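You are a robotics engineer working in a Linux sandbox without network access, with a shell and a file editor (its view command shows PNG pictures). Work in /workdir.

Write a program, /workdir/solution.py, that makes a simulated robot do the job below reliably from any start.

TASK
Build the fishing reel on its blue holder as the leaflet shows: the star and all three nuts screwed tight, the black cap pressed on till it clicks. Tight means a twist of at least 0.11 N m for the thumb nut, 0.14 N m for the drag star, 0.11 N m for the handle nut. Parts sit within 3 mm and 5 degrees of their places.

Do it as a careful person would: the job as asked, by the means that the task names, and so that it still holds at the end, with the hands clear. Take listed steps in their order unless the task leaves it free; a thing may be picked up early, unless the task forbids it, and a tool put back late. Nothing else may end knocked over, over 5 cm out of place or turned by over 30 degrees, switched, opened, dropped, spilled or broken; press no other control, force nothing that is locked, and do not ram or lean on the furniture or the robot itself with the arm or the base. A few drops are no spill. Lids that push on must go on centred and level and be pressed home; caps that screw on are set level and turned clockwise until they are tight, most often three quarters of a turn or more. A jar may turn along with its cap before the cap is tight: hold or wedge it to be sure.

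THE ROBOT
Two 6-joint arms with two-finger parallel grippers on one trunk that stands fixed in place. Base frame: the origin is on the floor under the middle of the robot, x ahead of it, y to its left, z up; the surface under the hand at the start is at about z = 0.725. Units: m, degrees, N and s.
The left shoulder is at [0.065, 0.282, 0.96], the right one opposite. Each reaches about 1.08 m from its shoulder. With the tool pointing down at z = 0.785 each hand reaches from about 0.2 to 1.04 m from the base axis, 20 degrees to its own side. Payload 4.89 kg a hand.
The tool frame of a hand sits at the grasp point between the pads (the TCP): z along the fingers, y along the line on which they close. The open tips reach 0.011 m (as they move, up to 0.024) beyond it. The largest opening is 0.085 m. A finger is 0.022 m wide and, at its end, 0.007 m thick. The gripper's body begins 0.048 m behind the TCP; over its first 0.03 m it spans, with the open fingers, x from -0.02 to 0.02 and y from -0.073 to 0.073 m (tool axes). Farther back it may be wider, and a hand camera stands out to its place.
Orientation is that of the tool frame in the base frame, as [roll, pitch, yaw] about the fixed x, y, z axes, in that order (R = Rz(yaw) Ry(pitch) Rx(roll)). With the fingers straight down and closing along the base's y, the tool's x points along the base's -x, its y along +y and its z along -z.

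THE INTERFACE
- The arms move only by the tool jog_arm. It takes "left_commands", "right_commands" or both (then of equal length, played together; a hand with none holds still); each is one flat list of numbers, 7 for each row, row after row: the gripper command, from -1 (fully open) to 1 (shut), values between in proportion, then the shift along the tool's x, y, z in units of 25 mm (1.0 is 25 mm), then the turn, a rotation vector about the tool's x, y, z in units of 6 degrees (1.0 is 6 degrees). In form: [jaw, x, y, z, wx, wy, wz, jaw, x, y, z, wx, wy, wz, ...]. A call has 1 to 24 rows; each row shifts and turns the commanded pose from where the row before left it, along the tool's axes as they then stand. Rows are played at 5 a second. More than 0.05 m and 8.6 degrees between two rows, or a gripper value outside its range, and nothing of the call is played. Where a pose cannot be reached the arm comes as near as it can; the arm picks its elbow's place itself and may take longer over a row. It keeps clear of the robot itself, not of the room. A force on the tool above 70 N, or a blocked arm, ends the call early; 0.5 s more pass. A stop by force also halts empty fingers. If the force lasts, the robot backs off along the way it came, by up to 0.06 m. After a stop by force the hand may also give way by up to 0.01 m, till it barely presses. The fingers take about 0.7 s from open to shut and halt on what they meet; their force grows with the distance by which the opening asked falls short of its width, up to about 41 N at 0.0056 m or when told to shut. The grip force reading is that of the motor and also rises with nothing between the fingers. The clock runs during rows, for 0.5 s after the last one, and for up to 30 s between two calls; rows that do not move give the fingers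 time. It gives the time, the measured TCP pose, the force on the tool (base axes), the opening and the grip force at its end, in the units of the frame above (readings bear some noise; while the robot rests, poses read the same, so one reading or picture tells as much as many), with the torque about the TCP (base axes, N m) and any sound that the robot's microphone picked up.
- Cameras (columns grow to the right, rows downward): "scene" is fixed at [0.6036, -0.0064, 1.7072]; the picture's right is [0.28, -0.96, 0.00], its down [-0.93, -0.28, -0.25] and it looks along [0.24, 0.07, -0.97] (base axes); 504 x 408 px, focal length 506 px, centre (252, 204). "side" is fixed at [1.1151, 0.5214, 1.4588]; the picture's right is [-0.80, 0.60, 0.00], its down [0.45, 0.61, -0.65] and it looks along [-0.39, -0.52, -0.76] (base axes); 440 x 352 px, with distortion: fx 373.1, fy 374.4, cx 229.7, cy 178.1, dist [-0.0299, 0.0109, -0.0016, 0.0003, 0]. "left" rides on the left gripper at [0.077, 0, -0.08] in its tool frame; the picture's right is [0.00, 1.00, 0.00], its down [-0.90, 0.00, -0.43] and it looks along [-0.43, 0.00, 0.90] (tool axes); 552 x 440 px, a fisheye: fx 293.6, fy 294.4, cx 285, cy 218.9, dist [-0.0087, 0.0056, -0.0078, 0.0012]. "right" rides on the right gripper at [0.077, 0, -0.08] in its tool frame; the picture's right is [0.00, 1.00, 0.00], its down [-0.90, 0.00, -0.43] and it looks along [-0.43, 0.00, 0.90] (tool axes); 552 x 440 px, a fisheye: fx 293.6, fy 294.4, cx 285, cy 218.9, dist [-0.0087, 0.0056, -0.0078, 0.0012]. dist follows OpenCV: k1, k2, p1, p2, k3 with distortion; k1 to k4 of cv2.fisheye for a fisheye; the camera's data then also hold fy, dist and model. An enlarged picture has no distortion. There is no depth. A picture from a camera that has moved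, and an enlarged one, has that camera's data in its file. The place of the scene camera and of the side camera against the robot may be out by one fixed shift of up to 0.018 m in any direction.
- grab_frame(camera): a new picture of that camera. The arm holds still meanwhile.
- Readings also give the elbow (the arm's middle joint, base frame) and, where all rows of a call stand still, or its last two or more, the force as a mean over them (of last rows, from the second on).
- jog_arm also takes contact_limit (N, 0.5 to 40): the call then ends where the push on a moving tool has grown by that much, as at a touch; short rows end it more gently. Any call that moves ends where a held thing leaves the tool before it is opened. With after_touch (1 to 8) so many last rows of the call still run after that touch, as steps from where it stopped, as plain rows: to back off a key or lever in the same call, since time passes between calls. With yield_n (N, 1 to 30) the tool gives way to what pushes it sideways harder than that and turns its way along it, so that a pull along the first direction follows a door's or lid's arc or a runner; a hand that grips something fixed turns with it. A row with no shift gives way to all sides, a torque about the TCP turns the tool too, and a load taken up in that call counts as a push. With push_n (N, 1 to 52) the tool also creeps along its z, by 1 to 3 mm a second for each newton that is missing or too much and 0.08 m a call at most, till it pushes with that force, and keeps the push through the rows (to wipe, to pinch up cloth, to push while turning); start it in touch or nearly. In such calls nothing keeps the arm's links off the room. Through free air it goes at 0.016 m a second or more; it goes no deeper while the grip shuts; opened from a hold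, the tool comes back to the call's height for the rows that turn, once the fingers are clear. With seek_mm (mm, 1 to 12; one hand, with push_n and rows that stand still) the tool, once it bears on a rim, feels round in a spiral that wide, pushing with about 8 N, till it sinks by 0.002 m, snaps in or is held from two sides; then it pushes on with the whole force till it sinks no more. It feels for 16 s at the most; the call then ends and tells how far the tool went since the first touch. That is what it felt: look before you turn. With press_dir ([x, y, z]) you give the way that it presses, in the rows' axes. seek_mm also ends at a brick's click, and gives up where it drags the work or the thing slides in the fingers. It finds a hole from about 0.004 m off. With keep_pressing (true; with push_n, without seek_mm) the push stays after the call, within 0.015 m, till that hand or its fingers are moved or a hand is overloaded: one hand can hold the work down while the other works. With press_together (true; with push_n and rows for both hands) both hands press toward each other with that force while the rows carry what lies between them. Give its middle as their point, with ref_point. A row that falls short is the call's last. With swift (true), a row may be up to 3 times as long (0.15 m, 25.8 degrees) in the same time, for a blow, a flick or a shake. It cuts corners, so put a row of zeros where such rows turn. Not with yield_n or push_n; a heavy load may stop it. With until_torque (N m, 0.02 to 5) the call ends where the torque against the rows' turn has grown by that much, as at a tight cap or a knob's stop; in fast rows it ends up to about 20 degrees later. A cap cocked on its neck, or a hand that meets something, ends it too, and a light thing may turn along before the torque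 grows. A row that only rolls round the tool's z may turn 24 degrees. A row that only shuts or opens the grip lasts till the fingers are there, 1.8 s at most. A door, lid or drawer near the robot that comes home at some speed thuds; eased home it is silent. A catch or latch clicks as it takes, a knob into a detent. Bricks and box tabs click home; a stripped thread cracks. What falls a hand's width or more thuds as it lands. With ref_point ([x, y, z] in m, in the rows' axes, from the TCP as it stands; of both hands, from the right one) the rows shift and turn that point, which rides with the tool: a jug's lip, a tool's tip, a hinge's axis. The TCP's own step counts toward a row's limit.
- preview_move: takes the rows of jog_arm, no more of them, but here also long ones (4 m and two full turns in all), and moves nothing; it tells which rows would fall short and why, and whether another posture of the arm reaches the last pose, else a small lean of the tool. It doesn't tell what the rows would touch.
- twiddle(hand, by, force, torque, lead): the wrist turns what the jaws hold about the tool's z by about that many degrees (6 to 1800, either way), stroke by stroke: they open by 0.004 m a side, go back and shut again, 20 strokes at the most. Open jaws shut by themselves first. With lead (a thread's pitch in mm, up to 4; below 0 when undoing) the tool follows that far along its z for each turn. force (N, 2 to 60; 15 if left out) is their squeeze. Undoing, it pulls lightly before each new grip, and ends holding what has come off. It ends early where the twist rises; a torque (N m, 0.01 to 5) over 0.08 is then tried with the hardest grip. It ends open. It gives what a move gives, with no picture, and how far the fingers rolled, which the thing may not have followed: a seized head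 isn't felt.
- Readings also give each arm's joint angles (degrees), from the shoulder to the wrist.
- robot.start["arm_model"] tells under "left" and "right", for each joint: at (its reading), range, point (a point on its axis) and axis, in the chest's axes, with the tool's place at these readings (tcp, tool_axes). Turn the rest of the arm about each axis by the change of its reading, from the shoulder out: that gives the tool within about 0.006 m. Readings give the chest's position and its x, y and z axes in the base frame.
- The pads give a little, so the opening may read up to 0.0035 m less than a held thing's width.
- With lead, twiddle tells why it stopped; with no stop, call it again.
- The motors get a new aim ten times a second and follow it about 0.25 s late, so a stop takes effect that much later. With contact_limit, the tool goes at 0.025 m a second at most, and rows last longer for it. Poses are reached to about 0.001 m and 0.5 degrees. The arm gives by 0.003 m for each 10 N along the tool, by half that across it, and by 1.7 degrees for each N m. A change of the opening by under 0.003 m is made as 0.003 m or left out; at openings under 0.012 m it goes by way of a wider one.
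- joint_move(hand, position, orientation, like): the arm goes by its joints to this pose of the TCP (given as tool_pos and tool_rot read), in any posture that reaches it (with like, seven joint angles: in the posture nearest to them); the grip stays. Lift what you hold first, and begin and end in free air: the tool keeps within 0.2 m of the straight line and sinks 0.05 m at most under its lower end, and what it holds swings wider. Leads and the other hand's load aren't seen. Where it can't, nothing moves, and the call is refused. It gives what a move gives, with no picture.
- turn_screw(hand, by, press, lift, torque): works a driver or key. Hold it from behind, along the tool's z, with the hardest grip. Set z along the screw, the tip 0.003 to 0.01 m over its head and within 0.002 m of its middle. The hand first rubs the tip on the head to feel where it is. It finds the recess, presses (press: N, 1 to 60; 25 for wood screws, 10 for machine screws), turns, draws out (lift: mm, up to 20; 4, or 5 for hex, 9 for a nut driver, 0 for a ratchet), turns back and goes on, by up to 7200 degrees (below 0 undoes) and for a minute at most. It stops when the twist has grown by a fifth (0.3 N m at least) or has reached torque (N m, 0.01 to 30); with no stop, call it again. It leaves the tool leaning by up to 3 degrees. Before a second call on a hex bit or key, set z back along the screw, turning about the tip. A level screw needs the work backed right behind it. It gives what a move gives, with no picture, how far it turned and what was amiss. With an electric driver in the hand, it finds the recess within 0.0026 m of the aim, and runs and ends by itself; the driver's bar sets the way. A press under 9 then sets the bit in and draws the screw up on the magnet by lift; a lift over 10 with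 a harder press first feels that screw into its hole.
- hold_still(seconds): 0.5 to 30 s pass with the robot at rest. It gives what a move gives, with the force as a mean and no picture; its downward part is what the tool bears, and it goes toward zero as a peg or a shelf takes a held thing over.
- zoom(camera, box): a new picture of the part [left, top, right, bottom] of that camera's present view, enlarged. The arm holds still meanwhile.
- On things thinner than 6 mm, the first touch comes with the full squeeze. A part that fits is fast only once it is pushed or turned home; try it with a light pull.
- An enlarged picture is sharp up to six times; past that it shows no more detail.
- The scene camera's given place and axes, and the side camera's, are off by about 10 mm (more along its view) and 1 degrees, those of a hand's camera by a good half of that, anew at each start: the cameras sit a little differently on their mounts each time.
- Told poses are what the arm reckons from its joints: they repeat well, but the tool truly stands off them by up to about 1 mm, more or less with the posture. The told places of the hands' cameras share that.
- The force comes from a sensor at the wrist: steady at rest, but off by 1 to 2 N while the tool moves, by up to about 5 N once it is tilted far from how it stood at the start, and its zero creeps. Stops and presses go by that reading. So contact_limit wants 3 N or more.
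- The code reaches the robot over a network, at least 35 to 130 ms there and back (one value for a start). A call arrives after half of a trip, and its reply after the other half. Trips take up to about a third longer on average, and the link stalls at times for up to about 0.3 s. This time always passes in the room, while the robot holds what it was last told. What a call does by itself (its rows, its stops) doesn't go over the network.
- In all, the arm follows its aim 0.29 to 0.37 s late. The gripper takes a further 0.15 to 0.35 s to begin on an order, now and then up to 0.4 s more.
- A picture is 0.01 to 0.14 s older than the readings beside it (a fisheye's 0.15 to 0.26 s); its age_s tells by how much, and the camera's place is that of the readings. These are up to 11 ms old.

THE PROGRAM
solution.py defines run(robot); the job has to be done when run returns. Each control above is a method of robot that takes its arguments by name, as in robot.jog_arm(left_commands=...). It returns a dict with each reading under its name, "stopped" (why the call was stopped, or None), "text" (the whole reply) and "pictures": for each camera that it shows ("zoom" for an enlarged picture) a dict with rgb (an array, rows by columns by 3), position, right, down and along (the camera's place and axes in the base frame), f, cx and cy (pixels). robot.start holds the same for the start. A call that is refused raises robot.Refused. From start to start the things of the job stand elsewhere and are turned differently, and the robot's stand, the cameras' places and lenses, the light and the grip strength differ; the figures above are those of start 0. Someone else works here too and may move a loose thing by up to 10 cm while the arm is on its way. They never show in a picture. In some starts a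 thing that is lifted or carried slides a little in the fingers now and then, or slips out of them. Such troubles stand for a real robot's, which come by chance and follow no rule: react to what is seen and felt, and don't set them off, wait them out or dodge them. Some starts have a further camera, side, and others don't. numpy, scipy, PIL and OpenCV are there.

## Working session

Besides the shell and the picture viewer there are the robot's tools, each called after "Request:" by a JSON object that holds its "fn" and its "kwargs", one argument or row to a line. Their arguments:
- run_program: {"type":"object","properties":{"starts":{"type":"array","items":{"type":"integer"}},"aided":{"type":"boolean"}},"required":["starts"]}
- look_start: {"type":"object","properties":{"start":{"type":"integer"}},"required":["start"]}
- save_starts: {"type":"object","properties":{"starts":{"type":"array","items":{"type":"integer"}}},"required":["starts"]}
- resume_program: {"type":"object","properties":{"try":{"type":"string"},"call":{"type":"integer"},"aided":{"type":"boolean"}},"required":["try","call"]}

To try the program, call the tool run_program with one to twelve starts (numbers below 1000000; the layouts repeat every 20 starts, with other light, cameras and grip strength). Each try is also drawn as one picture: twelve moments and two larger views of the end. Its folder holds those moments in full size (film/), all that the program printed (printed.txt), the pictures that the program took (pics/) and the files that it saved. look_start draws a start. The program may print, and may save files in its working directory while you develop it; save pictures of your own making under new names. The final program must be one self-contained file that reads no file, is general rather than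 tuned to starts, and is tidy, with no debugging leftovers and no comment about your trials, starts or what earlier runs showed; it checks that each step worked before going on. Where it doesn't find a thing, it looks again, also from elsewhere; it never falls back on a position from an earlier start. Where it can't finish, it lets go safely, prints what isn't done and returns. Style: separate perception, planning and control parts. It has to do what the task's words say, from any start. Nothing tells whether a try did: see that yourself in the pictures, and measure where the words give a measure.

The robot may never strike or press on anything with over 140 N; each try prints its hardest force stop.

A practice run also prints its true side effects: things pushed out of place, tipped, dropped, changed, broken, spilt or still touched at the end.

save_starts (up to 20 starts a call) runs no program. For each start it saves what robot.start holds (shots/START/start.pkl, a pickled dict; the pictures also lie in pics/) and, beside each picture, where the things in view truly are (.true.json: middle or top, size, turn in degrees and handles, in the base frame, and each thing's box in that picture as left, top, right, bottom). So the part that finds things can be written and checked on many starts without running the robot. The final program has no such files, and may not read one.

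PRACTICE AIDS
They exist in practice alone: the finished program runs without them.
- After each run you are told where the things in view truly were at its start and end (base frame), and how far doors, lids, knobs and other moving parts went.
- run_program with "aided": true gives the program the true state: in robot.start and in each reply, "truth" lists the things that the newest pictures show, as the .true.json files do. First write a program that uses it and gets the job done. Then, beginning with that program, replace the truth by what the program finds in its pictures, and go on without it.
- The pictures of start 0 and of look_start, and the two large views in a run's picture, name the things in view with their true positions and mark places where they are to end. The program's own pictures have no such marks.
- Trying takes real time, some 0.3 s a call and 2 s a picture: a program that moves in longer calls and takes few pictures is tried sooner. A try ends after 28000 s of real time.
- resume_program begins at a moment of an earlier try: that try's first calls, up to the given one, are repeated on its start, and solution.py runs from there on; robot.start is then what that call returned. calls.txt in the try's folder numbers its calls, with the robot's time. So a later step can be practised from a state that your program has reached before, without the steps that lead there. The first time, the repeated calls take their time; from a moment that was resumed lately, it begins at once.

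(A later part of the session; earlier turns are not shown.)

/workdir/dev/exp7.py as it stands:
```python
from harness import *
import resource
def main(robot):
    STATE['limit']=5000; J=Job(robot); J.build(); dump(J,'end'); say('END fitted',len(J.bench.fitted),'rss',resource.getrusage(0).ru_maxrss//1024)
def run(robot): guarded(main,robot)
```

```bash
cd /workdir; ls; wc -l src/*.py dev/harness.py dev/exp7.py dev/exp8.py dev/t_plan.py dev/t_fake.py; cat solution.py
```

```text
dev
pics
runs
shots
solution.py
src
src_bak_ctx4
src_bak_ctx5
src_bak_ctx6
start0
tmp
    94 src/00_head.py
   206 src/10_solids.py
    97 src/20_shapes.py
   103 src/25_steps.py
   175 src/30_fit.py
    33 src/35_track.py
    72 src/37_anyhow.py
   158 src/40_survey.py
   117 src/45_bench.py
   419 src/50_plan.py
   240 src/60_control.py
   409 src/70_job.py
    95 dev/harness.py
     5 dev/exp7.py
    43 dev/exp8.py
    36 dev/t_plan.py
    35 dev/t_fake.py
  2337 total
import sys; sys.path.insert(0,'/workdir/dev')
from exp8 import run
# NOTES (dev)
Leaflet order: 1 frame (already on holder) 2 spool 3 drive plate (shaft toward -y, studs at +-x) 4 ratchet (drive shaft)+pinion (centre shaft)
5 main gear 6 carbon 7 steel 8 carbon 9 steel washer 10 sleeve 11 cover 12 two thumb nuts 13 black cap (click) 14 star (screw) 15 crank 16 blue nut.
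Leaflet 'from above': crank drawn along y (same dir as centre->drive shaft).
Truth lists do not include the blue nut or the holder. Board top z=0.737, table 0.725. Board offset varies in 0.05 steps, never turned.
Fixed on pegs: plate, gear, ratchet, washers, star. Others are scattered (may be on table or tilted over the board edge), or on their own peg.
```

```bash
cd /workdir; cat src/00_head.py src/10_solids.py src/20_shapes.py src/25_steps.py
```

```text
"""Builds the fishing reel on its holder, in the order of the leaflet.

Lengths are millimetres, forces newtons and angles degrees; only class Hand
and class Eye convert to the robot's units.  The file has five parts: geometry,
the shapes of the parts, perception, planning, control, and then the job.
"""
import re
from contextlib import suppress
from dataclasses import dataclass, field, replace
from functools import cached_property, lru_cache
from itertools import islice, product, takewhile

import cv2
import numpy as np
from scipy.optimize import least_squares, linprog
from scipy.spatial import ConvexHull
from scipy.spatial.transform import Rotation

# ----------------------------------------------------------------------------
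# Geometry
# ----------------------------------------------------------------------------

UP = np.array([0.0, 0.0, 1.0])


class Trouble(Exception):
    """A step did not work."""


def turn(axis, degrees):
    """Rotation matrix about an axis."""
    axis = np.asarray(axis, float)
    return Rotation.from_rotvec(axis / np.linalg.norm(axis) * np.radians(degrees)).as_matrix()


def wrap(degrees, period=360.0):
    return (degrees + period / 2) % period - period / 2


def unit(v):
    return v / np.maximum(np.linalg.norm(v, axis=-1, keepdims=True), 1e-12)


class Pose:
    """A rigid placement: the columns of R are its axes, p is its origin."""

    def __init__(self, R=None, p=(0.0, 0.0, 0.0)):
        self.R = np.eye(3) if R is None else np.array(R, float)
        self.p = np.array(p, float)

    def __matmul__(self, other):
        return Pose(self.R @ other.R, self.R @ other.p + self.p)

    def __call__(self, points):
        return np.asarray(points, float) @ self.R.T + self.p

    def inverse(self):
        return Pose(self.R.T, -self.R.T @ self.p)

    def shifted(self, by):
        return Pose(self.R, self.p + np.asarray(by, float))

    def raised(self, by):
        return self.shifted((0.0, 0.0, by))

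    def swung(self, centre, degrees, axis=UP):
        """This pose turned about a line through a point."""
        R = turn(axis, degrees)
        return Pose(R @ self.R, R @ (self.p - centre) + centre)

    def toward(self, other, share):
        step = Rotation.from_matrix(self.R.T @ other.R).as_rotvec()
        return Pose(self.R @ Rotation.from_rotvec(share * step).as_matrix(), self.p + share * (other.p - self.p))

    @property
    def yaw(self):
        return np.degrees(np.arctan2(self.R[1, 0], self.R[0, 0]))

    @property
    def tilt(self):
        return np.degrees(np.arccos(np.clip(self.R[2, 2], -1, 1)))


def placed(x=0.0, y=0.0, z=0.0, yaw=0.0):
    return Pose(turn(UP, yaw), (x, y, z))


def tool_axes(heading, lean):
    """Fingers down and leaning by `lean` toward `heading`; the camera is on the other side."""
    return turn(UP, 180.0 + heading) @ turn((0, 1, 0), lean) @ turn((1, 0, 0), 180.0)


def angle_between(a, b):
    return np.degrees(Rotation.from_matrix(a.R.T @ b.R).magnitude())


def circle(radius, x=0.0, y=0.0):
    a = np.linspace(0, 2 * np.pi, 72, endpoint=False)
    return np.c_[x + radius * np.cos(a), y + radius * np.sin(a)]


def rectangle(x0, x1, y0, y1):
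    return np.array([(x0, y0), (x1, y0), (x1, y1), (x0, y1)], float)


def hull(*outlines):
    points = np.concatenate(outlines)
    return points[ConvexHull(points).vertices]


def along_outline(outline, step):
    """Evenly spaced points of a closed outline, and its direction at each."""
    sides = np.roll(outline, -1, 0) - outline
    lengths = np.linalg.norm(sides, axis=1)
    ends = np.cumsum(lengths)
    count = max(16, int(ends[-1] / step))
    at = (np.arange(count) + 0.5) * ends[-1] / count
    i = np.searchsorted(ends, at)
    directions = sides[i] / lengths[i, None]
    return outline[i] + directions * (at - ends[i] + lengths[i])[:, None], directions


def at_height(points, z):
    return np.c_[points, np.full(len(points), z)]


FACES = np.r_[at_height(circle(1.0)[::2], 0.0), [UP, -UP]]


@dataclass
class Block:
    """A convex prism; `shows` names those of its edges that can be relied on in a picture."""
    outline: np.ndarray
    low: float
    high: float
    shows: str = "top bottom sides"
    bevel: float = 0.0


class Shape:
    """A rigid thing made of blocks.  A hole is (x, y, radius, z of its mouth, 1 up or -1 down, bevel)."""

    def __init__(self, blocks, holes=()):
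        self.blocks = blocks
        layers = [at_height(b.outline, z) for b in blocks for z in (b.low, b.high)]
        self.corners = np.concatenate(layers)
        self.middle = (self.corners.min(0) + self.corners.max(0)) / 2
        self.radius = np.linalg.norm(self.corners - self.middle, axis=1).max()
        self.height = self.corners[:, 2].max()
        self.limits = [np.maximum(a @ FACES.T, b @ FACES.T).max(0) for a, b in zip(layers[::2], layers[1::2])]
        self.step = np.clip(self.radius / 14, 1.0, 2.0)
        rims = [(b.outline, z, up, 1, b.bevel) for b in blocks
                for name, z, up in (("top", b.high, 1), ("bottom", b.low, -1)) if name in b.shows]
        rims += [(circle(r, x, y)[::-1], z, up, 0, bevel) for x, y, r, z, up, bevel in holes]
        rows = [np.zeros((0, 8))]
        for outline, z, up, walled, bevel in rims:
            points, directions = along_outline(outline, self.step)
            inward = directions[:, ::-1] * (-1, 1)
            for inset, drop in {(bevel, 0.0), (0.0, bevel)}:
                rows.append(np.c_[at_height(points + inset * inward, z - up * drop), at_height(directions, 0.0),
                                  np.tile((up, walled), (len(points), 1))])
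        self.rims = np.concatenate(rows)

    @cached_property
    def centre(self):
        """The centre of mass."""
        volumes = [ConvexHull(b.outline).volume * (b.high - b.low) for b in self.blocks]
        return np.average([(*b.outline.mean(0), (b.low + b.high) / 2) for b in self.blocks], 0, volumes)

    @cached_property
    def skin(self):
        """Points all over the surface, closer together on small blocks."""
        points = []
        for b in self.blocks:
            centre = b.outline.mean(0)
            size = np.linalg.norm(b.outline - centre, axis=1).max()
            step = np.clip(size / 7, 3.0, 7.0)
            wall = np.r_[along_outline(b.outline, step)[0], b.outline[::1 + len(b.outline) // 12]]
            points += [at_height(wall, z) for z in np.linspace(b.low, b.high, 2 + int((b.high - b.low) / step))]
            for share in np.arange(1, size / step) * step / size:
                face = along_outline(centre + share * (b.outline - centre), step)[0]
                points += [at_height(face, b.low), at_height(face, b.high)]
        return np.concatenate(points)

    def edges(self, eye):
        """Points and directions of the edges that face an eye, all in the shape's own frame."""
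        points, directions, up, walled = self.rims[:, :3], self.rims[:, 3:6], self.rims[:, 6], self.rims[:, 7]
        sight = eye - points
        seen = (sight[:, 2] * up > 0) | (walled * np.sum(np.cross(directions, UP) * sight, 1) > 0)
        points, directions = [points[seen]], [directions[seen]]
        for b in self.blocks:
            if "sides" in b.shows:
                sides, sight = np.roll(b.outline, -1, 0) - b.outline, eye[:2] - b.outline
                facing = sides[:, 1] * sight[:, 0] > sides[:, 0] * sight[:, 1]
                heights = np.arange(b.low + 1.0, b.high - 0.9, self.step * 1.5)
                for corner in b.outline[facing != np.roll(facing, 1)]:
                    points.append(np.c_[np.tile(corner, (len(heights), 1)), heights])
                    directions.append(np.tile(UP, (len(heights), 1)))
        return np.concatenate(points), np.concatenate(directions)

    def reach_of_rays(self, starts, ends, grown):
        """How far along each ray (0 to 1) the shape, grown by a margin, is last left; -1 if it is missed."""
        far = np.full(len(starts), -1.0)
        rays = ends - starts
        nearest = np.clip(np.sum((self.middle - starts) * rays, 1) / np.sum(rays * rays, 1), 0, 1)
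        close = np.linalg.norm(starts + nearest[:, None] * rays - self.middle, axis=1) < self.radius + 2 * abs(grown)
        if close.any():
            offset, slope = starts[close] @ FACES.T - grown, rays[close] @ FACES.T
            slope[np.abs(slope) < 1e-9] = 1e-9
            for limits in self.limits:
                t = (limits - offset) / slope
                enter, leave = np.where(slope < 0, t, 0).max(1), np.where(slope > 0, t, 1).min(1)
                far[close] = np.maximum(far[close], np.where(enter < leave, leave, -1))
        return far


@dataclass(eq=False)
class Body:
    """A shape somewhere in the base frame."""
    shape: Shape
    pose: Pose

    def at(self, pose):
        return Body(self.shape, pose)

    @property
    def middle(self):
        return self.pose(self.shape.middle)

    @property
    def corners(self):
        return self.pose(self.shape.corners)

    @cached_property
    def relief(self):
        """The corner of a millimetre grid under the body, and the body's heights on that grid, with a margin."""
        low, high = np.floor(self.corners.min(0) - 3), np.ceil(self.corners.max(0) + 3)
        x, y = np.mgrid[low[0]:high[0], low[1]:high[1]]
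        cells, inverse = np.c_[x.ravel(), y.ravel()], self.pose.inverse()
        far = self.shape.reach_of_rays(inverse(at_height(cells, low[2])), inverse(at_height(cells, high[2])), 1.2)
        return low[:2].astype(int), np.where(far < 0, 0, low[2] + far * (high[2] - low[2])).reshape(x.shape)

    def hides(self, points, eye, grown):
        inverse = self.pose.inverse()
        return self.shape.reach_of_rays(inverse(points), inverse(eye), grown) > 0

    def share_inside(self, others, depth):
        """How much of the surface lies deep in other bodies."""
        points = self.pose(self.shape.skin[::1 + len(self.shape.skin) // 200])
        return sum(other.hides(points, points + 0.01, -depth).mean() for other in others)


def disc(radius):
    return cv2.getStructuringElement(cv2.MORPH_ELLIPSE, (2 * radius + 1,) * 2)


class Relief:
    """The height of everything on the table, on a millimetre grid."""
    ORIGIN, SIZE = np.array([200, -750]), (1100, 1500)

    def __init__(self, heights):
        self.heights, self.wider = heights, {}

    def with_bodies(self, bodies):
        heights = self.heights.copy()
        for body in bodies:
            corner, patch = body.relief
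            i, j = corner - self.ORIGIN
            window = heights[i:i + patch.shape[0], j:j + patch.shape[1]]
            np.maximum(window, patch, out=window)
        return Relief(heights)

    def widened(self, by):
        if by not in self.wider:
            self.wider[by] = Relief(cv2.dilate(self.heights, disc(by)))
        return self.wider[by]

    def without_posts(self):
        return Relief(cv2.morphologyEx(self.heights, cv2.MORPH_OPEN, disc(7)))

    def under(self, points):
        cells = np.clip(np.rint(points[..., :2] - self.ORIGIN), 0, np.subtract(self.heights.shape, 1)).astype(int)
        return self.heights[cells[..., 0], cells[..., 1]]

    def gap(self, points):
        """How far points could sink before one of them touches."""
        return float(np.min(points[:, 2] - self.under(points)))


def dropped(body, ground, bias=(0.0, 0.0, 0.0)):
    """A body let down on a relief and tipped until it rests; `bias` shifts its centre of mass."""
    for _ in range(12):
        centre, points = body.pose(body.shape.centre) + bias, body.pose(body.shape.skin)
        x, y, _ = (points - centre).T
        rise, *tip = linprog([1, 0, 0], np.c_[-np.ones_like(x), -y, x], points[:, 2] - ground.under(points),
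                             bounds=[(None, None), (-0.1, 0.1), (-0.1, 0.1)]).x
        if np.hypot(*tip) < 0.004:
            break
        body = body.at(body.pose.swung(centre, np.degrees(np.hypot(*tip)), (*tip, 0.0)).raised(rise))
    return body.at(body.pose.raised(-ground.gap(body.pose(body.shape.skin))))


# ----------------------------------------------------------------------------
# The robot's hand and the reel.  A part's frame has its origin in the middle
# of its foot, z up, and its axes along the holder's when it is fitted.
# ----------------------------------------------------------------------------

TABLE_Z = 725.0
BOARD_Z = 737.0
CENTRE = (0.0, 0.0)
DRIVE = (0.0, -24.0)
STUDS = ((-33.4, 5.9), (33.4, 5.9))
PILLARS = ((-20.0, -28.6), (20.0, -28.6))
LOBED = hull(circle(40.0), circle(23.0, *DRIVE))


def rod(radius, low, high, at=CENTRE, shows="top bottom sides", bevel=0.0):
    return Block(circle(radius, *at), low, high, shows, bevel)


def bore(radius, height, bevel, at=CENTRE):
    return [(*at, radius, height, 1, bevel), (*at, radius, 0.0, -1, bevel)]


def ring(radius, height, bevel, bore_radius, bore_bevel):
    return Shape([rod(radius, 0.0, height, bevel=bevel)], bore(bore_radius, height, bore_bevel))


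def star_point(degrees):
    outline = np.array([(8.0, -4.2), (22.6, -2.1), (25.0, 0.0), (22.6, 2.1), (8.0, 4.2)])
    return Block(outline @ turn(UP, degrees)[:2, :2].T, 0.2, 8.6, "top bottom")


HOLDER = Shape(
    [Block(rectangle(-50, 50, -50, 50), 0.0, 9.3, "top"), rod(39.8, 10.0, 23.8, shows="top"),
     rod(40.4, 21.0, 21.8, shows="top"), rod(2.5, 24.0, 103.0, shows="top sides"), rod(1.3, 103.0, 105.0, shows=""),
     Block(rectangle(36, 48, -24, 36), 40.0, 62.0, "")]
    + [rod(3.5, 10.0, 10.5, (x, y), "top") for x in (-42, 42) for y in (-42, 42)]
    + [rod(3.5, 24.0, 72.0, at, "top sides") for at in PILLARS]
    + [block for at in STUDS for block in (rod(4.0, 24.0, 72.0, at, "top sides"), rod(2.5, 72.0, 113.0, at, "sides"),
                                           rod(1.3, 113.0, 116.0, at, ""))])

BOARD = Shape([Block(rectangle(-160, 120, -325, 325), -12.0, 0.0, "top")])
NEST = Shape([Block(rectangle(52, 62, -30, 30) @ turn(UP, a)[:2, :2], 0.0, 8.0, "top") for a in range(0, 360, 90)])
PEG = Shape([rod(3.5, 0.0, 9.0)])

SHAPES = {
    "spool": Shape([rod(28.0, 0.0, 3.0, bevel=0.5), rod(26.0, 3.0, 43.0, shows="sides"), rod(28.0, 43.0, 46.0, bevel=0.5),
                    rod(8.0, 46.0, 56.0, shows="top sides", bevel=0.5)], bore(2.8, 56.0, 0.5)),
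    "plate": Shape([Block(LOBED, 0.0, 4.0), rod(4.75, 4.0, 61.0, DRIVE), rod(2.5, 61.0, 78.0, DRIVE, "sides")],
                   bore(8.4, 4.0, 0.0) + bore(2.9, 4.0, 0.0, STUDS[0]) + bore(2.9, 4.0, 0.0, STUDS[1])),
    "ratchet": ring(12.8, 7.0, 0.0, 5.4, 0.8),
    "pinion": ring(6.3, 15.0, 0.0, 2.9, 0.7),
    "gear": ring(16.7, 10.0, 0.0, 5.4, 0.8),
    "carbon washer": ring(15.0, 1.8, 0.0, 5.4, 0.0),
    "steel washer": ring(15.0, 1.8, 0.4, 5.4, 0.4),
    "sleeve": ring(8.0, 20.5, 0.4, 5.3, 0.6),
    "cover": Shape([Block(LOBED, 0.0, 30.0), rod(9.0, 30.0, 41.0, shows="top sides", bevel=0.4),
                    Block(hull(circle(37.7), circle(20.7, *DRIVE)), 0.0, 0.5, "bottom")],
                   [(0, 0, 3.3, 41.0, 1, 0.4), (*DRIVE, 8.8, 30.0, 1, 0.0)] + [(*at, 2.9, 30.0, 1, 0.0) for at in STUDS]),
    "thumb nut": ring(7.9, 13.0, 0.4, 2.9, 0.4),
    "cap": Shape([rod(11.9, 0.0, 13.5, bevel=0.6)], [(0, 0, 9.2, 0.0, -1, 1.0)]),
    "star": Shape([rod(10.1, 0.0, 9.3, shows="top bottom", bevel=0.4)] + [star_point(a) for a in range(30, 390, 60)],
                  bore(5.3, 9.3, 0.5)),
    "crank": Shape([rod(9.0, 0.0, 8.4, bevel=0.4), Block(rectangle(-6, 6, -45, 45), 0.0, 3.0, "top bottom")]
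                   + [block for y in (-42, 42)
                      for block in (rod(9.0, 6.5, 24.4, (0, y)), rod(6.0, 24.4, 27.6, (0, y), "top"))],
                   bore(2.9, 8.4, 0.4)),
    "handle nut": Shape([rod(7.95, 0.0, 13.7), rod(6.0, 13.7, 15.7, shows="top")], [(0, 0, 2.9, 0.0, -1, 0.0)]),
}

CAMERA_MOUNT = Pose(turn((0, 1, 0), -25.45) @ turn(UP, 90.0), (77.0, 0.0, -80.0))
SIDEWAYS = Pose([[0, 0, 1], [1, 0, 0], [0, 1, 0]])


def tip_depth(opening):
    """How far the finger tips reach past the grasp point."""
    return np.sqrt(57.1 ** 2 - (opening / 2 - 5) ** 2) - 32.46


@lru_cache(maxsize=None)
def hand_shape(opening):
    """The gripper as profiles in the tool's y and z, drawn out along its x."""
    y, z, knee = opening / 2, tip_depth(opening), 62 + 0.13 * opening
    finger = [(rectangle(y, y + 7.5, z - 37.5, z), 11),
              ([(y + 7, z - 40), (y + 14, z - 40), (y + 14, z - 10), (y + 11, z - 7), (y + 7, z - 7)], 7.5),
              ([(y, z - 55), (y + 33, z - 57), (y + 33, z - 46), (y + 19, z - 36), (y, z - 37)], 14),
              ([(max(y, 7), z - 42), (y + 14, z - 42), (y + 14, z - 55), (max(y, 7), z - 55), (7, -70), (22, -78)], 20),
              ([(y + 20, z - 50), (y + 33, z - 50), (knee, -68), (knee, -90), (knee - 25, -90)], 10)]
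    blocks = [Block(hull(np.multiply(profile, (side, 1))), -half, half) for profile, half in finger for side in (1, -1)]
    palm = [((-22, 22, -70, -48), -20, 20), ((-44, 44, -105, -66), -20, 20), ((-38, 38, -150, -95), -38, 38),
            ((-48, 48, -290, -150), -48, 48), ((-19, 19, -125, -77), -54, -20), ((-18, 18, -112, -74), 59, 98)]
    return Shape(blocks + [Block(rectangle(*box), low, high) for box, low, high in palm])


def fingers_in_view(tool, opening):
    return Body(Shape(hand_shape(round(opening)).blocks[:10]), tool @ SIDEWAYS)


@dataclass(frozen=True)
class Site:
    """Where a part is held: across a wall from `low` to `top`, at any heading or at the given ones.

    Coming from above, the finger tips go down to the height `tips`.
    """
    width: float
    low: float
    top: float
    tips: float = 0.0
    at: tuple = CENTRE
    headings: tuple = tuple(range(-180, 180, 5))
    cost: float = 0.0
    frame: Pose = Pose()


SITES = {
    "spool": [Site(55.0, 0.0, 46.0, 30.0)],
    "plate": [Site(9.5, 14.0, 61.0, 36.0, DRIVE)],
    "ratchet": [Site(25.6, 0.0, 7.0, -2.5)],
    "pinion": [Site(12.8, 0.0, 15.0, 2.5)],
    "gear": [Site(33.6, 0.0, 10.0)],
    "carbon washer": [Site(30.0, 0.0, 1.8, -5.0)],
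    "steel washer": [Site(30.0, 0.0, 1.8, -5.0)],
    "sleeve": [Site(16.0, 0.0, 20.5, 5.0)],
    "cover": [Site(18.0, 30.0, 41.0, 31.8)],
    "thumb nut": [Site(15.8, 0.0, 13.0, 2.5)],
    "cap": [Site(24.0, 0.0, 13.5, 6.0)],
    "star": [Site(50.0, 0.0, 8.6, headings=tuple(range(-180, 180, 60)))],
    "crank": [Site(18.0, 0.0, 8.0, 0.8, headings=(*range(-100, -79, 5), *range(80, 101, 5)))]
             + [Site(18.0, 6.5, 24.4, 10.0, (0.0, y), cost=1.0) for y in (-42.0, 42.0)],
    "handle nut": [Site(16.0, 0.0, 13.7, 2.5)],
}
TURNING_SITES = {kind: replace(SITES[kind][0], tips=tips) for kind, tips in (("thumb nut", 6.5), ("star", 2.0), ("handle nut", 6.0))}
# Further sites for a part that has fallen over: the body of the cover and the faces of the plate.
SPARE_SITES = {
    "cover": [Site(80.0, 0.0, 30.0, headings=(45, 90, 135, 225, 270, 315), cost=1.0)],
    "plate": [Site(4.0, 16.0, 40.0, headings=(0, 180), cost=1.0, frame=placed(z=2.0, yaw=yaw) @ Pose(turn((1, 0, 0), -90)))
              for yaw in range(-135, 136, 45)],
}

# The turn about its axis after which a part looks the same; the others are round.
PERIODS = {"plate": 360.0, "cover": 360.0, "crank": 180.0, "star": 60.0}
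# The parts that are the same either way up.
REVERSIBLE = {"ratchet", "pinion", "gear", "carbon washer", "steel washer", "sleeve", "thumb nut", "star"}


@dataclass(frozen=True)
class Step:
    """One part of the leaflet: its place on the holder, and the part whose shaft takes it.

    `entry` is the height of its foot where the close fit begins.  A part with a `twist` (N m) is
    screwed at least that tight and one with a `push` (N) is pressed on; until then it rests `proud` of its seat.
    """
    kind: str
    at: tuple
    seat: float
    entry: float
    onto: str
    proud: float = 0.0
    twist: float = 0.0
    push: float = 0.0

    @property
    def drop(self):
        """How far the part may slide down its shaft by itself."""
        return min(10.0, self.entry - self.seat - 5.0)


LEAFLET = [
    Step("spool", CENTRE, 24.0, 105.0, "holder"),
    Step("plate", CENTRE, 72.0, 116.0, "holder"),
    Step("ratchet", DRIVE, 76.0, 135.0, "plate"),
    Step("pinion", CENTRE, 80.0, 105.0, "holder"),
    Step("gear", DRIVE, 83.0, 135.0, "plate"),
    Step("carbon washer", DRIVE, 93.0, 135.0, "plate"),
    Step("steel washer", DRIVE, 94.8, 135.0, "plate"),
    Step("carbon washer", DRIVE, 96.6, 135.0, "plate"),
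    Step("steel washer", DRIVE, 98.4, 135.0, "plate"),
    Step("sleeve", DRIVE, 100.2, 135.0, "plate"),
    Step("cover", CENTRE, 76.0, 95.0, "holder"),
    Step("thumb nut", STUDS[0], 106.0, 116.0, "holder", 5.0, twist=0.11),
    Step("thumb nut", STUDS[1], 106.0, 116.0, "holder", 5.0, twist=0.11),
    Step("cap", CENTRE, 106.0, 117.0, "cover", 2.0, push=55.0),
    Step("star", DRIVE, 122.0, 135.0, "plate", 4.5, twist=0.14),
    Step("crank", DRIVE, 131.7, 151.0, "plate"),
    Step("handle nut", DRIVE, 140.3, 151.0, "plate", 5.0, twist=0.11),
]

# How high the board's pegs hold some of the parts.
PERCHES = {"plate": 10.0, "ratchet": 5.0, "gear": 5.0, "carbon washer": 8.0, "steel washer": 8.0, "star": 4.0}

# Logarithms of red over green, of blue over green and of green, each against the board's wood.
PAINTS = {"wood": (0.0, 0.0, 0.0), "table": (-0.35, 0.21, 0.0), "grey": (-0.15, 0.35, -0.1), "black": (-0.15, 0.35, -1.0),
          "brass": (0.05, -0.45, -0.3), "braid": (-0.35, -0.9, 0.0), "red": (0.8, 0.35, -1.3), "blue": (-0.7, 1.0, -0.9)}
STEEL, DARK, BRASS = {"grey": 1.0, "black": 0.6}, {"black": 1.0, "grey": 0.6}, {"brass": 1.0, "braid": 0.6}
COLOURS = {
    "spool": {"brass": 1.0, "braid": 1.0}, "plate": {**STEEL, "brass": 0.6}, "ratchet": DARK, "pinion": BRASS, "gear": BRASS,
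    "carbon washer": DARK, "steel washer": STEEL, "sleeve": STEEL, "cover": {"red": 1.0}, "thumb nut": STEEL, "cap": DARK,
    "star": BRASS, "crank": {"grey": 1.0, "black": 1.0}, "handle nut": {"blue": 1.0, "black": 0.3},
}
```

```bash
cd /workdir; cat src/30_fit.py src/35_track.py src/37_anyhow.py
```

```text
# ----------------------------------------------------------------------------
# Perception
# ----------------------------------------------------------------------------

FAINT_EDGE = 3.0     # grey levels per pixel at which an edge counts half


def sample(image, points):
    points = np.asarray(points, np.float32)
    flat = points.reshape(len(points), -1, 2)
    values = cv2.remap(image, flat[..., 0], flat[..., 1], cv2.INTER_LINEAR)
    return values.reshape(points.shape[:-1] + image.shape[2:])


class View:
    """A picture without distortion, the camera that took it, and what of the hand is in the way."""

    def __init__(self, rgb, f, centre, camera, hand=(), valid=None):
        self.rgb, self.f, self.centre, self.camera, self.hand = rgb, f, np.array(centre, float), camera, list(hand)
        self.valid = np.ones(rgb.shape[:2], np.uint8) if valid is None else valid
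        self.valid = cv2.erode(self.valid, np.ones((7, 7)), borderValue=0)
        self.grains = {}

    @cached_property
    def gradients(self):
        smooth = cv2.GaussianBlur(self.rgb.astype(np.float32), (0, 0), 0.8)
        return [cv2.Sobel(smooth, -1, dx, 1 - dx, scale=1 / 8) * self.valid[..., None] for dx in (1, 0)]

    def grain(self, blur):
        """The direction of the edge near each pixel as a vector of twice its angle, 1 long if it is clear."""
        blur = round(blur)
        if blur not in self.grains:
            gx, gy = self.gradients
            xx, yy, xy = (gx * gx).mean(2), (gy * gy).mean(2), (gx * gy).mean(2)
            grain = np.dstack([xx - yy, 2 * xy]) / (xx + yy + (1.5 * FAINT_EDGE) ** 2)[..., None]
            self.grains[blur] = cv2.GaussianBlur(grain, (0, 0), blur) * np.hypot(1, blur / 2) if blur else grain
        return self.grains[blur]

    def project(self, points):
        local = self.camera.inverse()(points)
        return self.centre + self.f * local[..., :2] / np.maximum(local[..., 2:], 1.0)

    def scale(self, point):
        """Pixels per millimetre at a point."""
        return self.f / max((point - self.camera.p) @ self.camera.R[:, 2], 1.0)

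    def on_level(self, pixels, z):
        """Where the rays through pixels meet a level plane."""
        rays = at_height((np.atleast_2d(pixels) - self.centre) / self.f, 1.0) @ self.camera.R.T
        return self.camera.p + rays * ((z - self.camera.p[2]) / rays[:, 2:])

    def laid_on(self, other):
        """This picture as another camera in the same place has it, and the pixels that it fills there."""
        mine, theirs = (np.array([(v.f, 0, v.centre[0]), (0, v.f, v.centre[1]), (0, 0, 1)]) @ v.camera.R.T for v in (self, other))
        rgb, valid = (cv2.warpPerspective(image, theirs @ np.linalg.inv(mine), other.valid.shape[::-1])
                      for image in (self.rgb, self.valid * 255))
        return rgb, valid == 255

    def shows(self, points, others=()):
        """Which points are in the picture and not hidden."""
        seen = sample(self.valid, self.project(points)) > 0
        for bodies, grown in ((others, -0.3), (self.hand, 0.6)):
            for body in bodies:
                if seen.any():
                    seen[seen] = ~body.hides(points[seen], self.camera.p, grown)
        return seen


class Contour:
    """The edges of a body that one view should show."""

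    def __init__(self, view, body, others):
        points, directions = body.shape.edges(body.pose.inverse()(view.camera.p))
        seen = view.shows(body.pose(points), [body, *others])
        self.view, self.points = view, points[seen]
        self.share = seen.mean()
        self.scale = view.scale(body.middle)
        world = body.pose(self.points)
        self.pixels = view.project(world)
        tangents = unit(view.project(world + 0.1 * directions[seen] @ body.pose.R.T) - self.pixels)
        self.normals = np.c_[-tangents[:, 1], tangents[:, 0]]

    def find_edges(self, reach):
        """Offsets (mm) and strengths of the picture's edges on a line across each point."""
        steps = np.arange(-reach * self.scale - 1, reach * self.scale + 1, 0.5)
        n = self.normals[:, None]
        lines = self.pixels[:, None] + steps[:, None] * n
        gx, gy = (sum(sample(g, lines + k * n[..., ::-1] * (1, -1)) for k in (-1.5, 0, 1.5)) / 3
                  for g in self.view.gradients)
        across, lengthwise = gx * n[..., :1] + gy * n[..., 1:], gx * n[..., 1:] - gy * n[..., :1]
        g = np.sqrt(np.maximum((across ** 2 - lengthwise ** 2).mean(2), 0))
        before, here, after = g[:, :-2], g[:, 1:-1], g[:, 2:]
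        peak = (here > before) & (here >= after)
        fraction = np.where(peak, (after - before) / np.maximum(2 * (2 * here - before - after), 1e-6), 0)
        offsets = (steps[1:-1] + 0.5 * fraction) / self.scale
        return offsets, peak * here ** 2 / (here ** 2 + FAINT_EDGE ** 2)

    def slopes(self, body):
        """How each point moves across its edge (mm) as the body shifts (mm) and turns about its middle (degrees)."""
        world = body.pose(self.points)
        moved = [self.view.project(world + 0.1 * axis) - self.pixels for axis in np.eye(3)]
        shift = np.stack([np.sum(m * self.normals, 1) for m in moved], 1) / (0.1 * self.scale)
        return np.c_[shift, np.radians(np.cross(world - body.middle, shift))]


def contours(views, body, others):
    found = [Contour(view, body, others) for view in views]
    return [c for c in found if len(c.points) >= 12]


def nudged(body, by):
    """The body shifted by by[:3] and turned by the rotation vector by[3:] about its middle."""
    R = Rotation.from_rotvec(by[3:], degrees=True).as_matrix()
    return body.at(Pose(R @ body.pose.R, R @ (body.pose.p - body.middle) + body.middle + by[:3]))


def grid(*spans, step=1.0):
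    axes = [np.arange(-(s // step), s // step + 1) * step for s in spans]
    return np.stack(np.meshgrid(*axes, indexing="ij"), -1).reshape(-1, len(spans))


def search(views, body, others, spans, step=1.0, lenient=False):
    """Shifts a body by up to `spans` along x, y and z, to where its edges lie best on those of the pictures.

    A lenient search holds nothing against an edge that the picture's edges cross.
    """
    shifts = grid(*spans, step=step)
    total, weight = np.zeros(len(shifts)), 1e-9
    for c in contours(views, body, others):
        view, pick = c.view, slice(None, None, 1 + len(c.points) // 110)
        local = np.float32(view.camera.inverse()(body.pose(c.points[pick])))
        nx, ny = np.float32(c.normals[pick].T)
        grain = view.grain(0.35 * step * c.scale)
        for first in range(0, len(shifts), 8000):
            moved = local + np.float32(shifts[first:first + 8000] @ view.camera.R)[:, None]
            found = sample(grain, view.centre + view.f * moved[..., :2] / moved[..., 2:])
            agreement = found[..., 0] * (nx * nx - ny * ny) + found[..., 1] * (2 * nx * ny)
            total[first:first + 8000] += c.share * np.mean(np.sqrt(np.clip(agreement, 0, 1)) if lenient else agreement, 1)
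        weight += c.share
    best = np.argmax(total)
    return total[best] / weight, body.at(body.pose.shifted(shifts[best]))


def refine(views, body, others, doubt, expected=None, slack=0.9):
    """Fits a body's pose to the edges near it.

    `doubt` holds how far each of the six freedoms may be from `expected`.  Returns the
    share of the body's edges that the pictures confirm, and the fitted body.
    """
    expected, stiffness = expected or body, 1 / np.square(doubt)
    support = 0.0
    for blur in (slack, slack / 2, 0.22):
        found = contours(views, body, others)
        if not found:
            return 0.0, body
        terms = [(c, c.slopes(body), *c.find_edges(3 * blur + 0.3)) for c in found]
        astray = np.r_[body.middle - expected.middle,
                       Rotation.from_matrix(body.pose.R @ expected.pose.R.T).as_rotvec(degrees=True)]
        by = np.zeros(6)
        for _ in range(6):
            normal, pull, matches = np.diag(stiffness), -stiffness * astray, []
            for c, slopes, offsets, strengths in terms:
                misses = offsets - (slopes @ by)[:, None]
                weights = strengths * np.exp(-0.5 * misses ** 2 / (blur ** 2 + (0.5 / c.scale) ** 2))
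                matches.append(np.max(strengths * np.exp(-0.5 * misses ** 2 / (0.3 ** 2 + (0.7 / c.scale) ** 2)), 1))
                weights *= strengths ** 4
                weights *= 40 * min(c.scale, 5) / np.sqrt(60 * len(slopes)) / (weights.sum(1, keepdims=True) + 0.1)
                normal += slopes.T @ (slopes * weights.sum(1)[:, None])
                pull += slopes.T @ (weights * offsets).sum(1)
            by = np.linalg.solve(normal, pull)
            support = np.concatenate(matches).mean()
        body = nudged(body, by)
    return support, body


RESTING = (2.0, 2.0, 0.8, 0.25, 0.25, 3.0)     # doubts about a part that stands where it is expected
LEANING = (4.0, 4.0, 4.0, 8.0, 8.0, 8.0)


def track(views, body, others, doubt, spans):
    """Fits a body near where it is expected; farther off or tilted only where that fits clearly better."""
    near = refine(views, body, others, doubt)
    found = search(views, body, others, spans, step=max(0.5, np.prod(np.add(spans, 0.5)) ** (1 / 3) / 9))[1]
    level = refine(views, found, others, doubt)
    askew = refine(views, found, others, (*np.multiply(doubt[:3], 2), 4.0, 4.0, 5.0), slack=1.5)
    return max((near, 0.0), (level, 0.04), (askew, 0.09), key=lambda fit: fit[0][0] - fit[1])[0]


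def fit_mount(sightings, holder):
    """The camera's mount and the holder's pose, from pairs of a tool pose and the holder's pose in the camera."""
    marks = np.array([(x, y, 15.0) for x in (-42, 42) for y in (-42, 42)] + [(*at, 100.0) for at in STUDS])

    def unpack(x):
        mount = CAMERA_MOUNT @ Pose(Rotation.from_rotvec(x[3:6], degrees=True).as_matrix(), x[:3])
        return mount, nudged(holder, x[6:]).pose

    def misses(x):
        mount, pose = unpack(x)
        found = [x / (8, 8, 10, 1, 1, 1, 20, 20, 20, 0.15, 0.15, 5), [(pose.p[2] - BOARD_Z) / 0.7]]
        for tool, seen in sightings:
            rays, miss = unit(seen(marks)), ((tool @ mount).inverse() @ pose)(marks) - seen(marks)
            found.append((miss - 0.8 * rays * np.sum(miss * rays, 1, keepdims=True)).ravel() / 0.3)
        return np.concatenate(found)

    best = least_squares(misses, np.zeros(12), loss="soft_l1")
    return *unpack(best.x), 0.3 * np.sqrt(np.mean(best.fun[13:] ** 2))


@lru_cache(maxsize=None)
def ways_to_lie(kind):
    """The poses in which a part rests on a level top, each at one heading."""
    shape, level = SHAPES[kind], Relief(np.zeros((1, 1)))
    tipped = [turn((1, 0, 0), 178.0)] + [turn((1, 0, 0), 88.0) @ turn(UP, a) for a in np.arange(0, PERIODS.get(kind, 1), 45.0)]
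    over, *lying = (dropped(Body(shape, Pose(R)), level).pose for R in tipped)
    lowest = min(pose(shape.centre)[2] for pose in lying)
    return [Pose()] + [pose for pose in lying if pose(shape.centre)[2] < lowest + 0.5] + [over] * (kind not in REVERSIBLE)


def at_all_headings(kind, poses):
    step = np.clip(220 / SHAPES[kind].radius, 5.0, 15.0)
    return [placed(yaw=yaw) @ pose for pose in poses
            for yaw in np.arange(0, PERIODS.get(kind, 1) if abs(pose.R[2, 2]) > 0.998 else 360, step)]


def all_ways_up(kind):
    """Orientations of a part, so that any other is near to one of them."""
    twists = np.arange(0, PERIODS.get(kind, 1), max(15, PERIODS.get(kind, 1) / 12))
    return [Pose(Rotation.from_euler("ZYZ", (heading, tilt, twist), degrees=True).as_matrix())
            for tilt in range(0, 91 if kind in REVERSIBLE else 181, 18)
            for heading in np.arange(0, 360, 360 / max(1, round(20 * np.sin(np.radians(tilt))))) for twist in twists]


def turned_by(kind, a, b):
    """The angle between two poses of a part, as far as it can be seen."""
    return angle_between(a, b) if kind in PERIODS else (a.inverse() @ b).tilt


def narrow_down(views, kind, bodies, others, spans, step):
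    """The few likeliest of many guesses, moved in ever finer steps; those that may not rise stay level."""
    for count, angle in ((20, 9.0), (12, 4.5), (8, 0.0)):
        kept = []
        for _, body in sorted((search(views, body, [], spans, step, lenient=True) for body in bodies), key=lambda fit: -fit[0]):
            if (len(kept) < count and all(turned_by(kind, body.pose, other.pose) > 11 for other in kept)
                    and body.share_inside(others, step) < 0.05):
                kept.append(body)
        bodies = kept + [nudged(body, np.r_[0, 0, 0, sign * angle * axis])
                         for body in kept for axis in (body.pose.R.T if spans[2] else [UP]) for sign in (1, -1)]
        step = max(step / 2, 0.6)
        spans = 2.1 * step * np.sign(spans)
    return kept


def fit_anyhow(views, kind, foot, others, span):
    """Fits a part that lies any way up, within a span around a point of what bears it."""
    shape = SHAPES[kind]
    step = shape.radius / 9 + 0.2

    def guesses(poses, rise):
        bodies = (Body(shape, pose) for pose in poses)
        bodies = (body.at(body.pose.shifted(foot - (*body.middle[:2], body.corners[:, 2].min()))) for body in bodies)
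        return narrow_down(views, kind, bodies, others, (span, span, rise), step)

    def judged(body, doubt, bonus=0.0):
        for slack in (0.7 + shape.radius / 15, 0.9):
            support, body = refine(views, body, others, doubt, slack=slack)
        support *= body.share_inside(others, 1.5) < 0.05
        return (support + bonus - 0.3) * sum(len(c.points) for c in contours(views, body, others)), support, body

    def best(fits):
        return max(fits, key=lambda fit: fit[0], default=(-np.inf, 0.0, Body(shape, placed(*foot))))

    fit = best(judged(body, LEANING) for body in guesses(all_ways_up(kind), 5.1 * step))
    for size in (1.0, 0.5, 1.0):
        moves = size * np.kron(np.diag([min(step, 4.0), 20.0]), fit[2].pose.R.T)
        fit = best([fit] + [judged(nudged(fit[2], by), LEANING) for by in np.r_[moves, -moves]])
    resting = [search(views, body, others, (1.0, 1.0, 1.5), 0.5, lenient=True)[1]
               for body in guesses(at_all_headings(kind, ways_to_lie(kind)), 0.0)]
    return best([fit] + [judged(body, (3, 3, 0.8, 0.4, 0.4, 8), 0.05) for body in resting])[1:]
```

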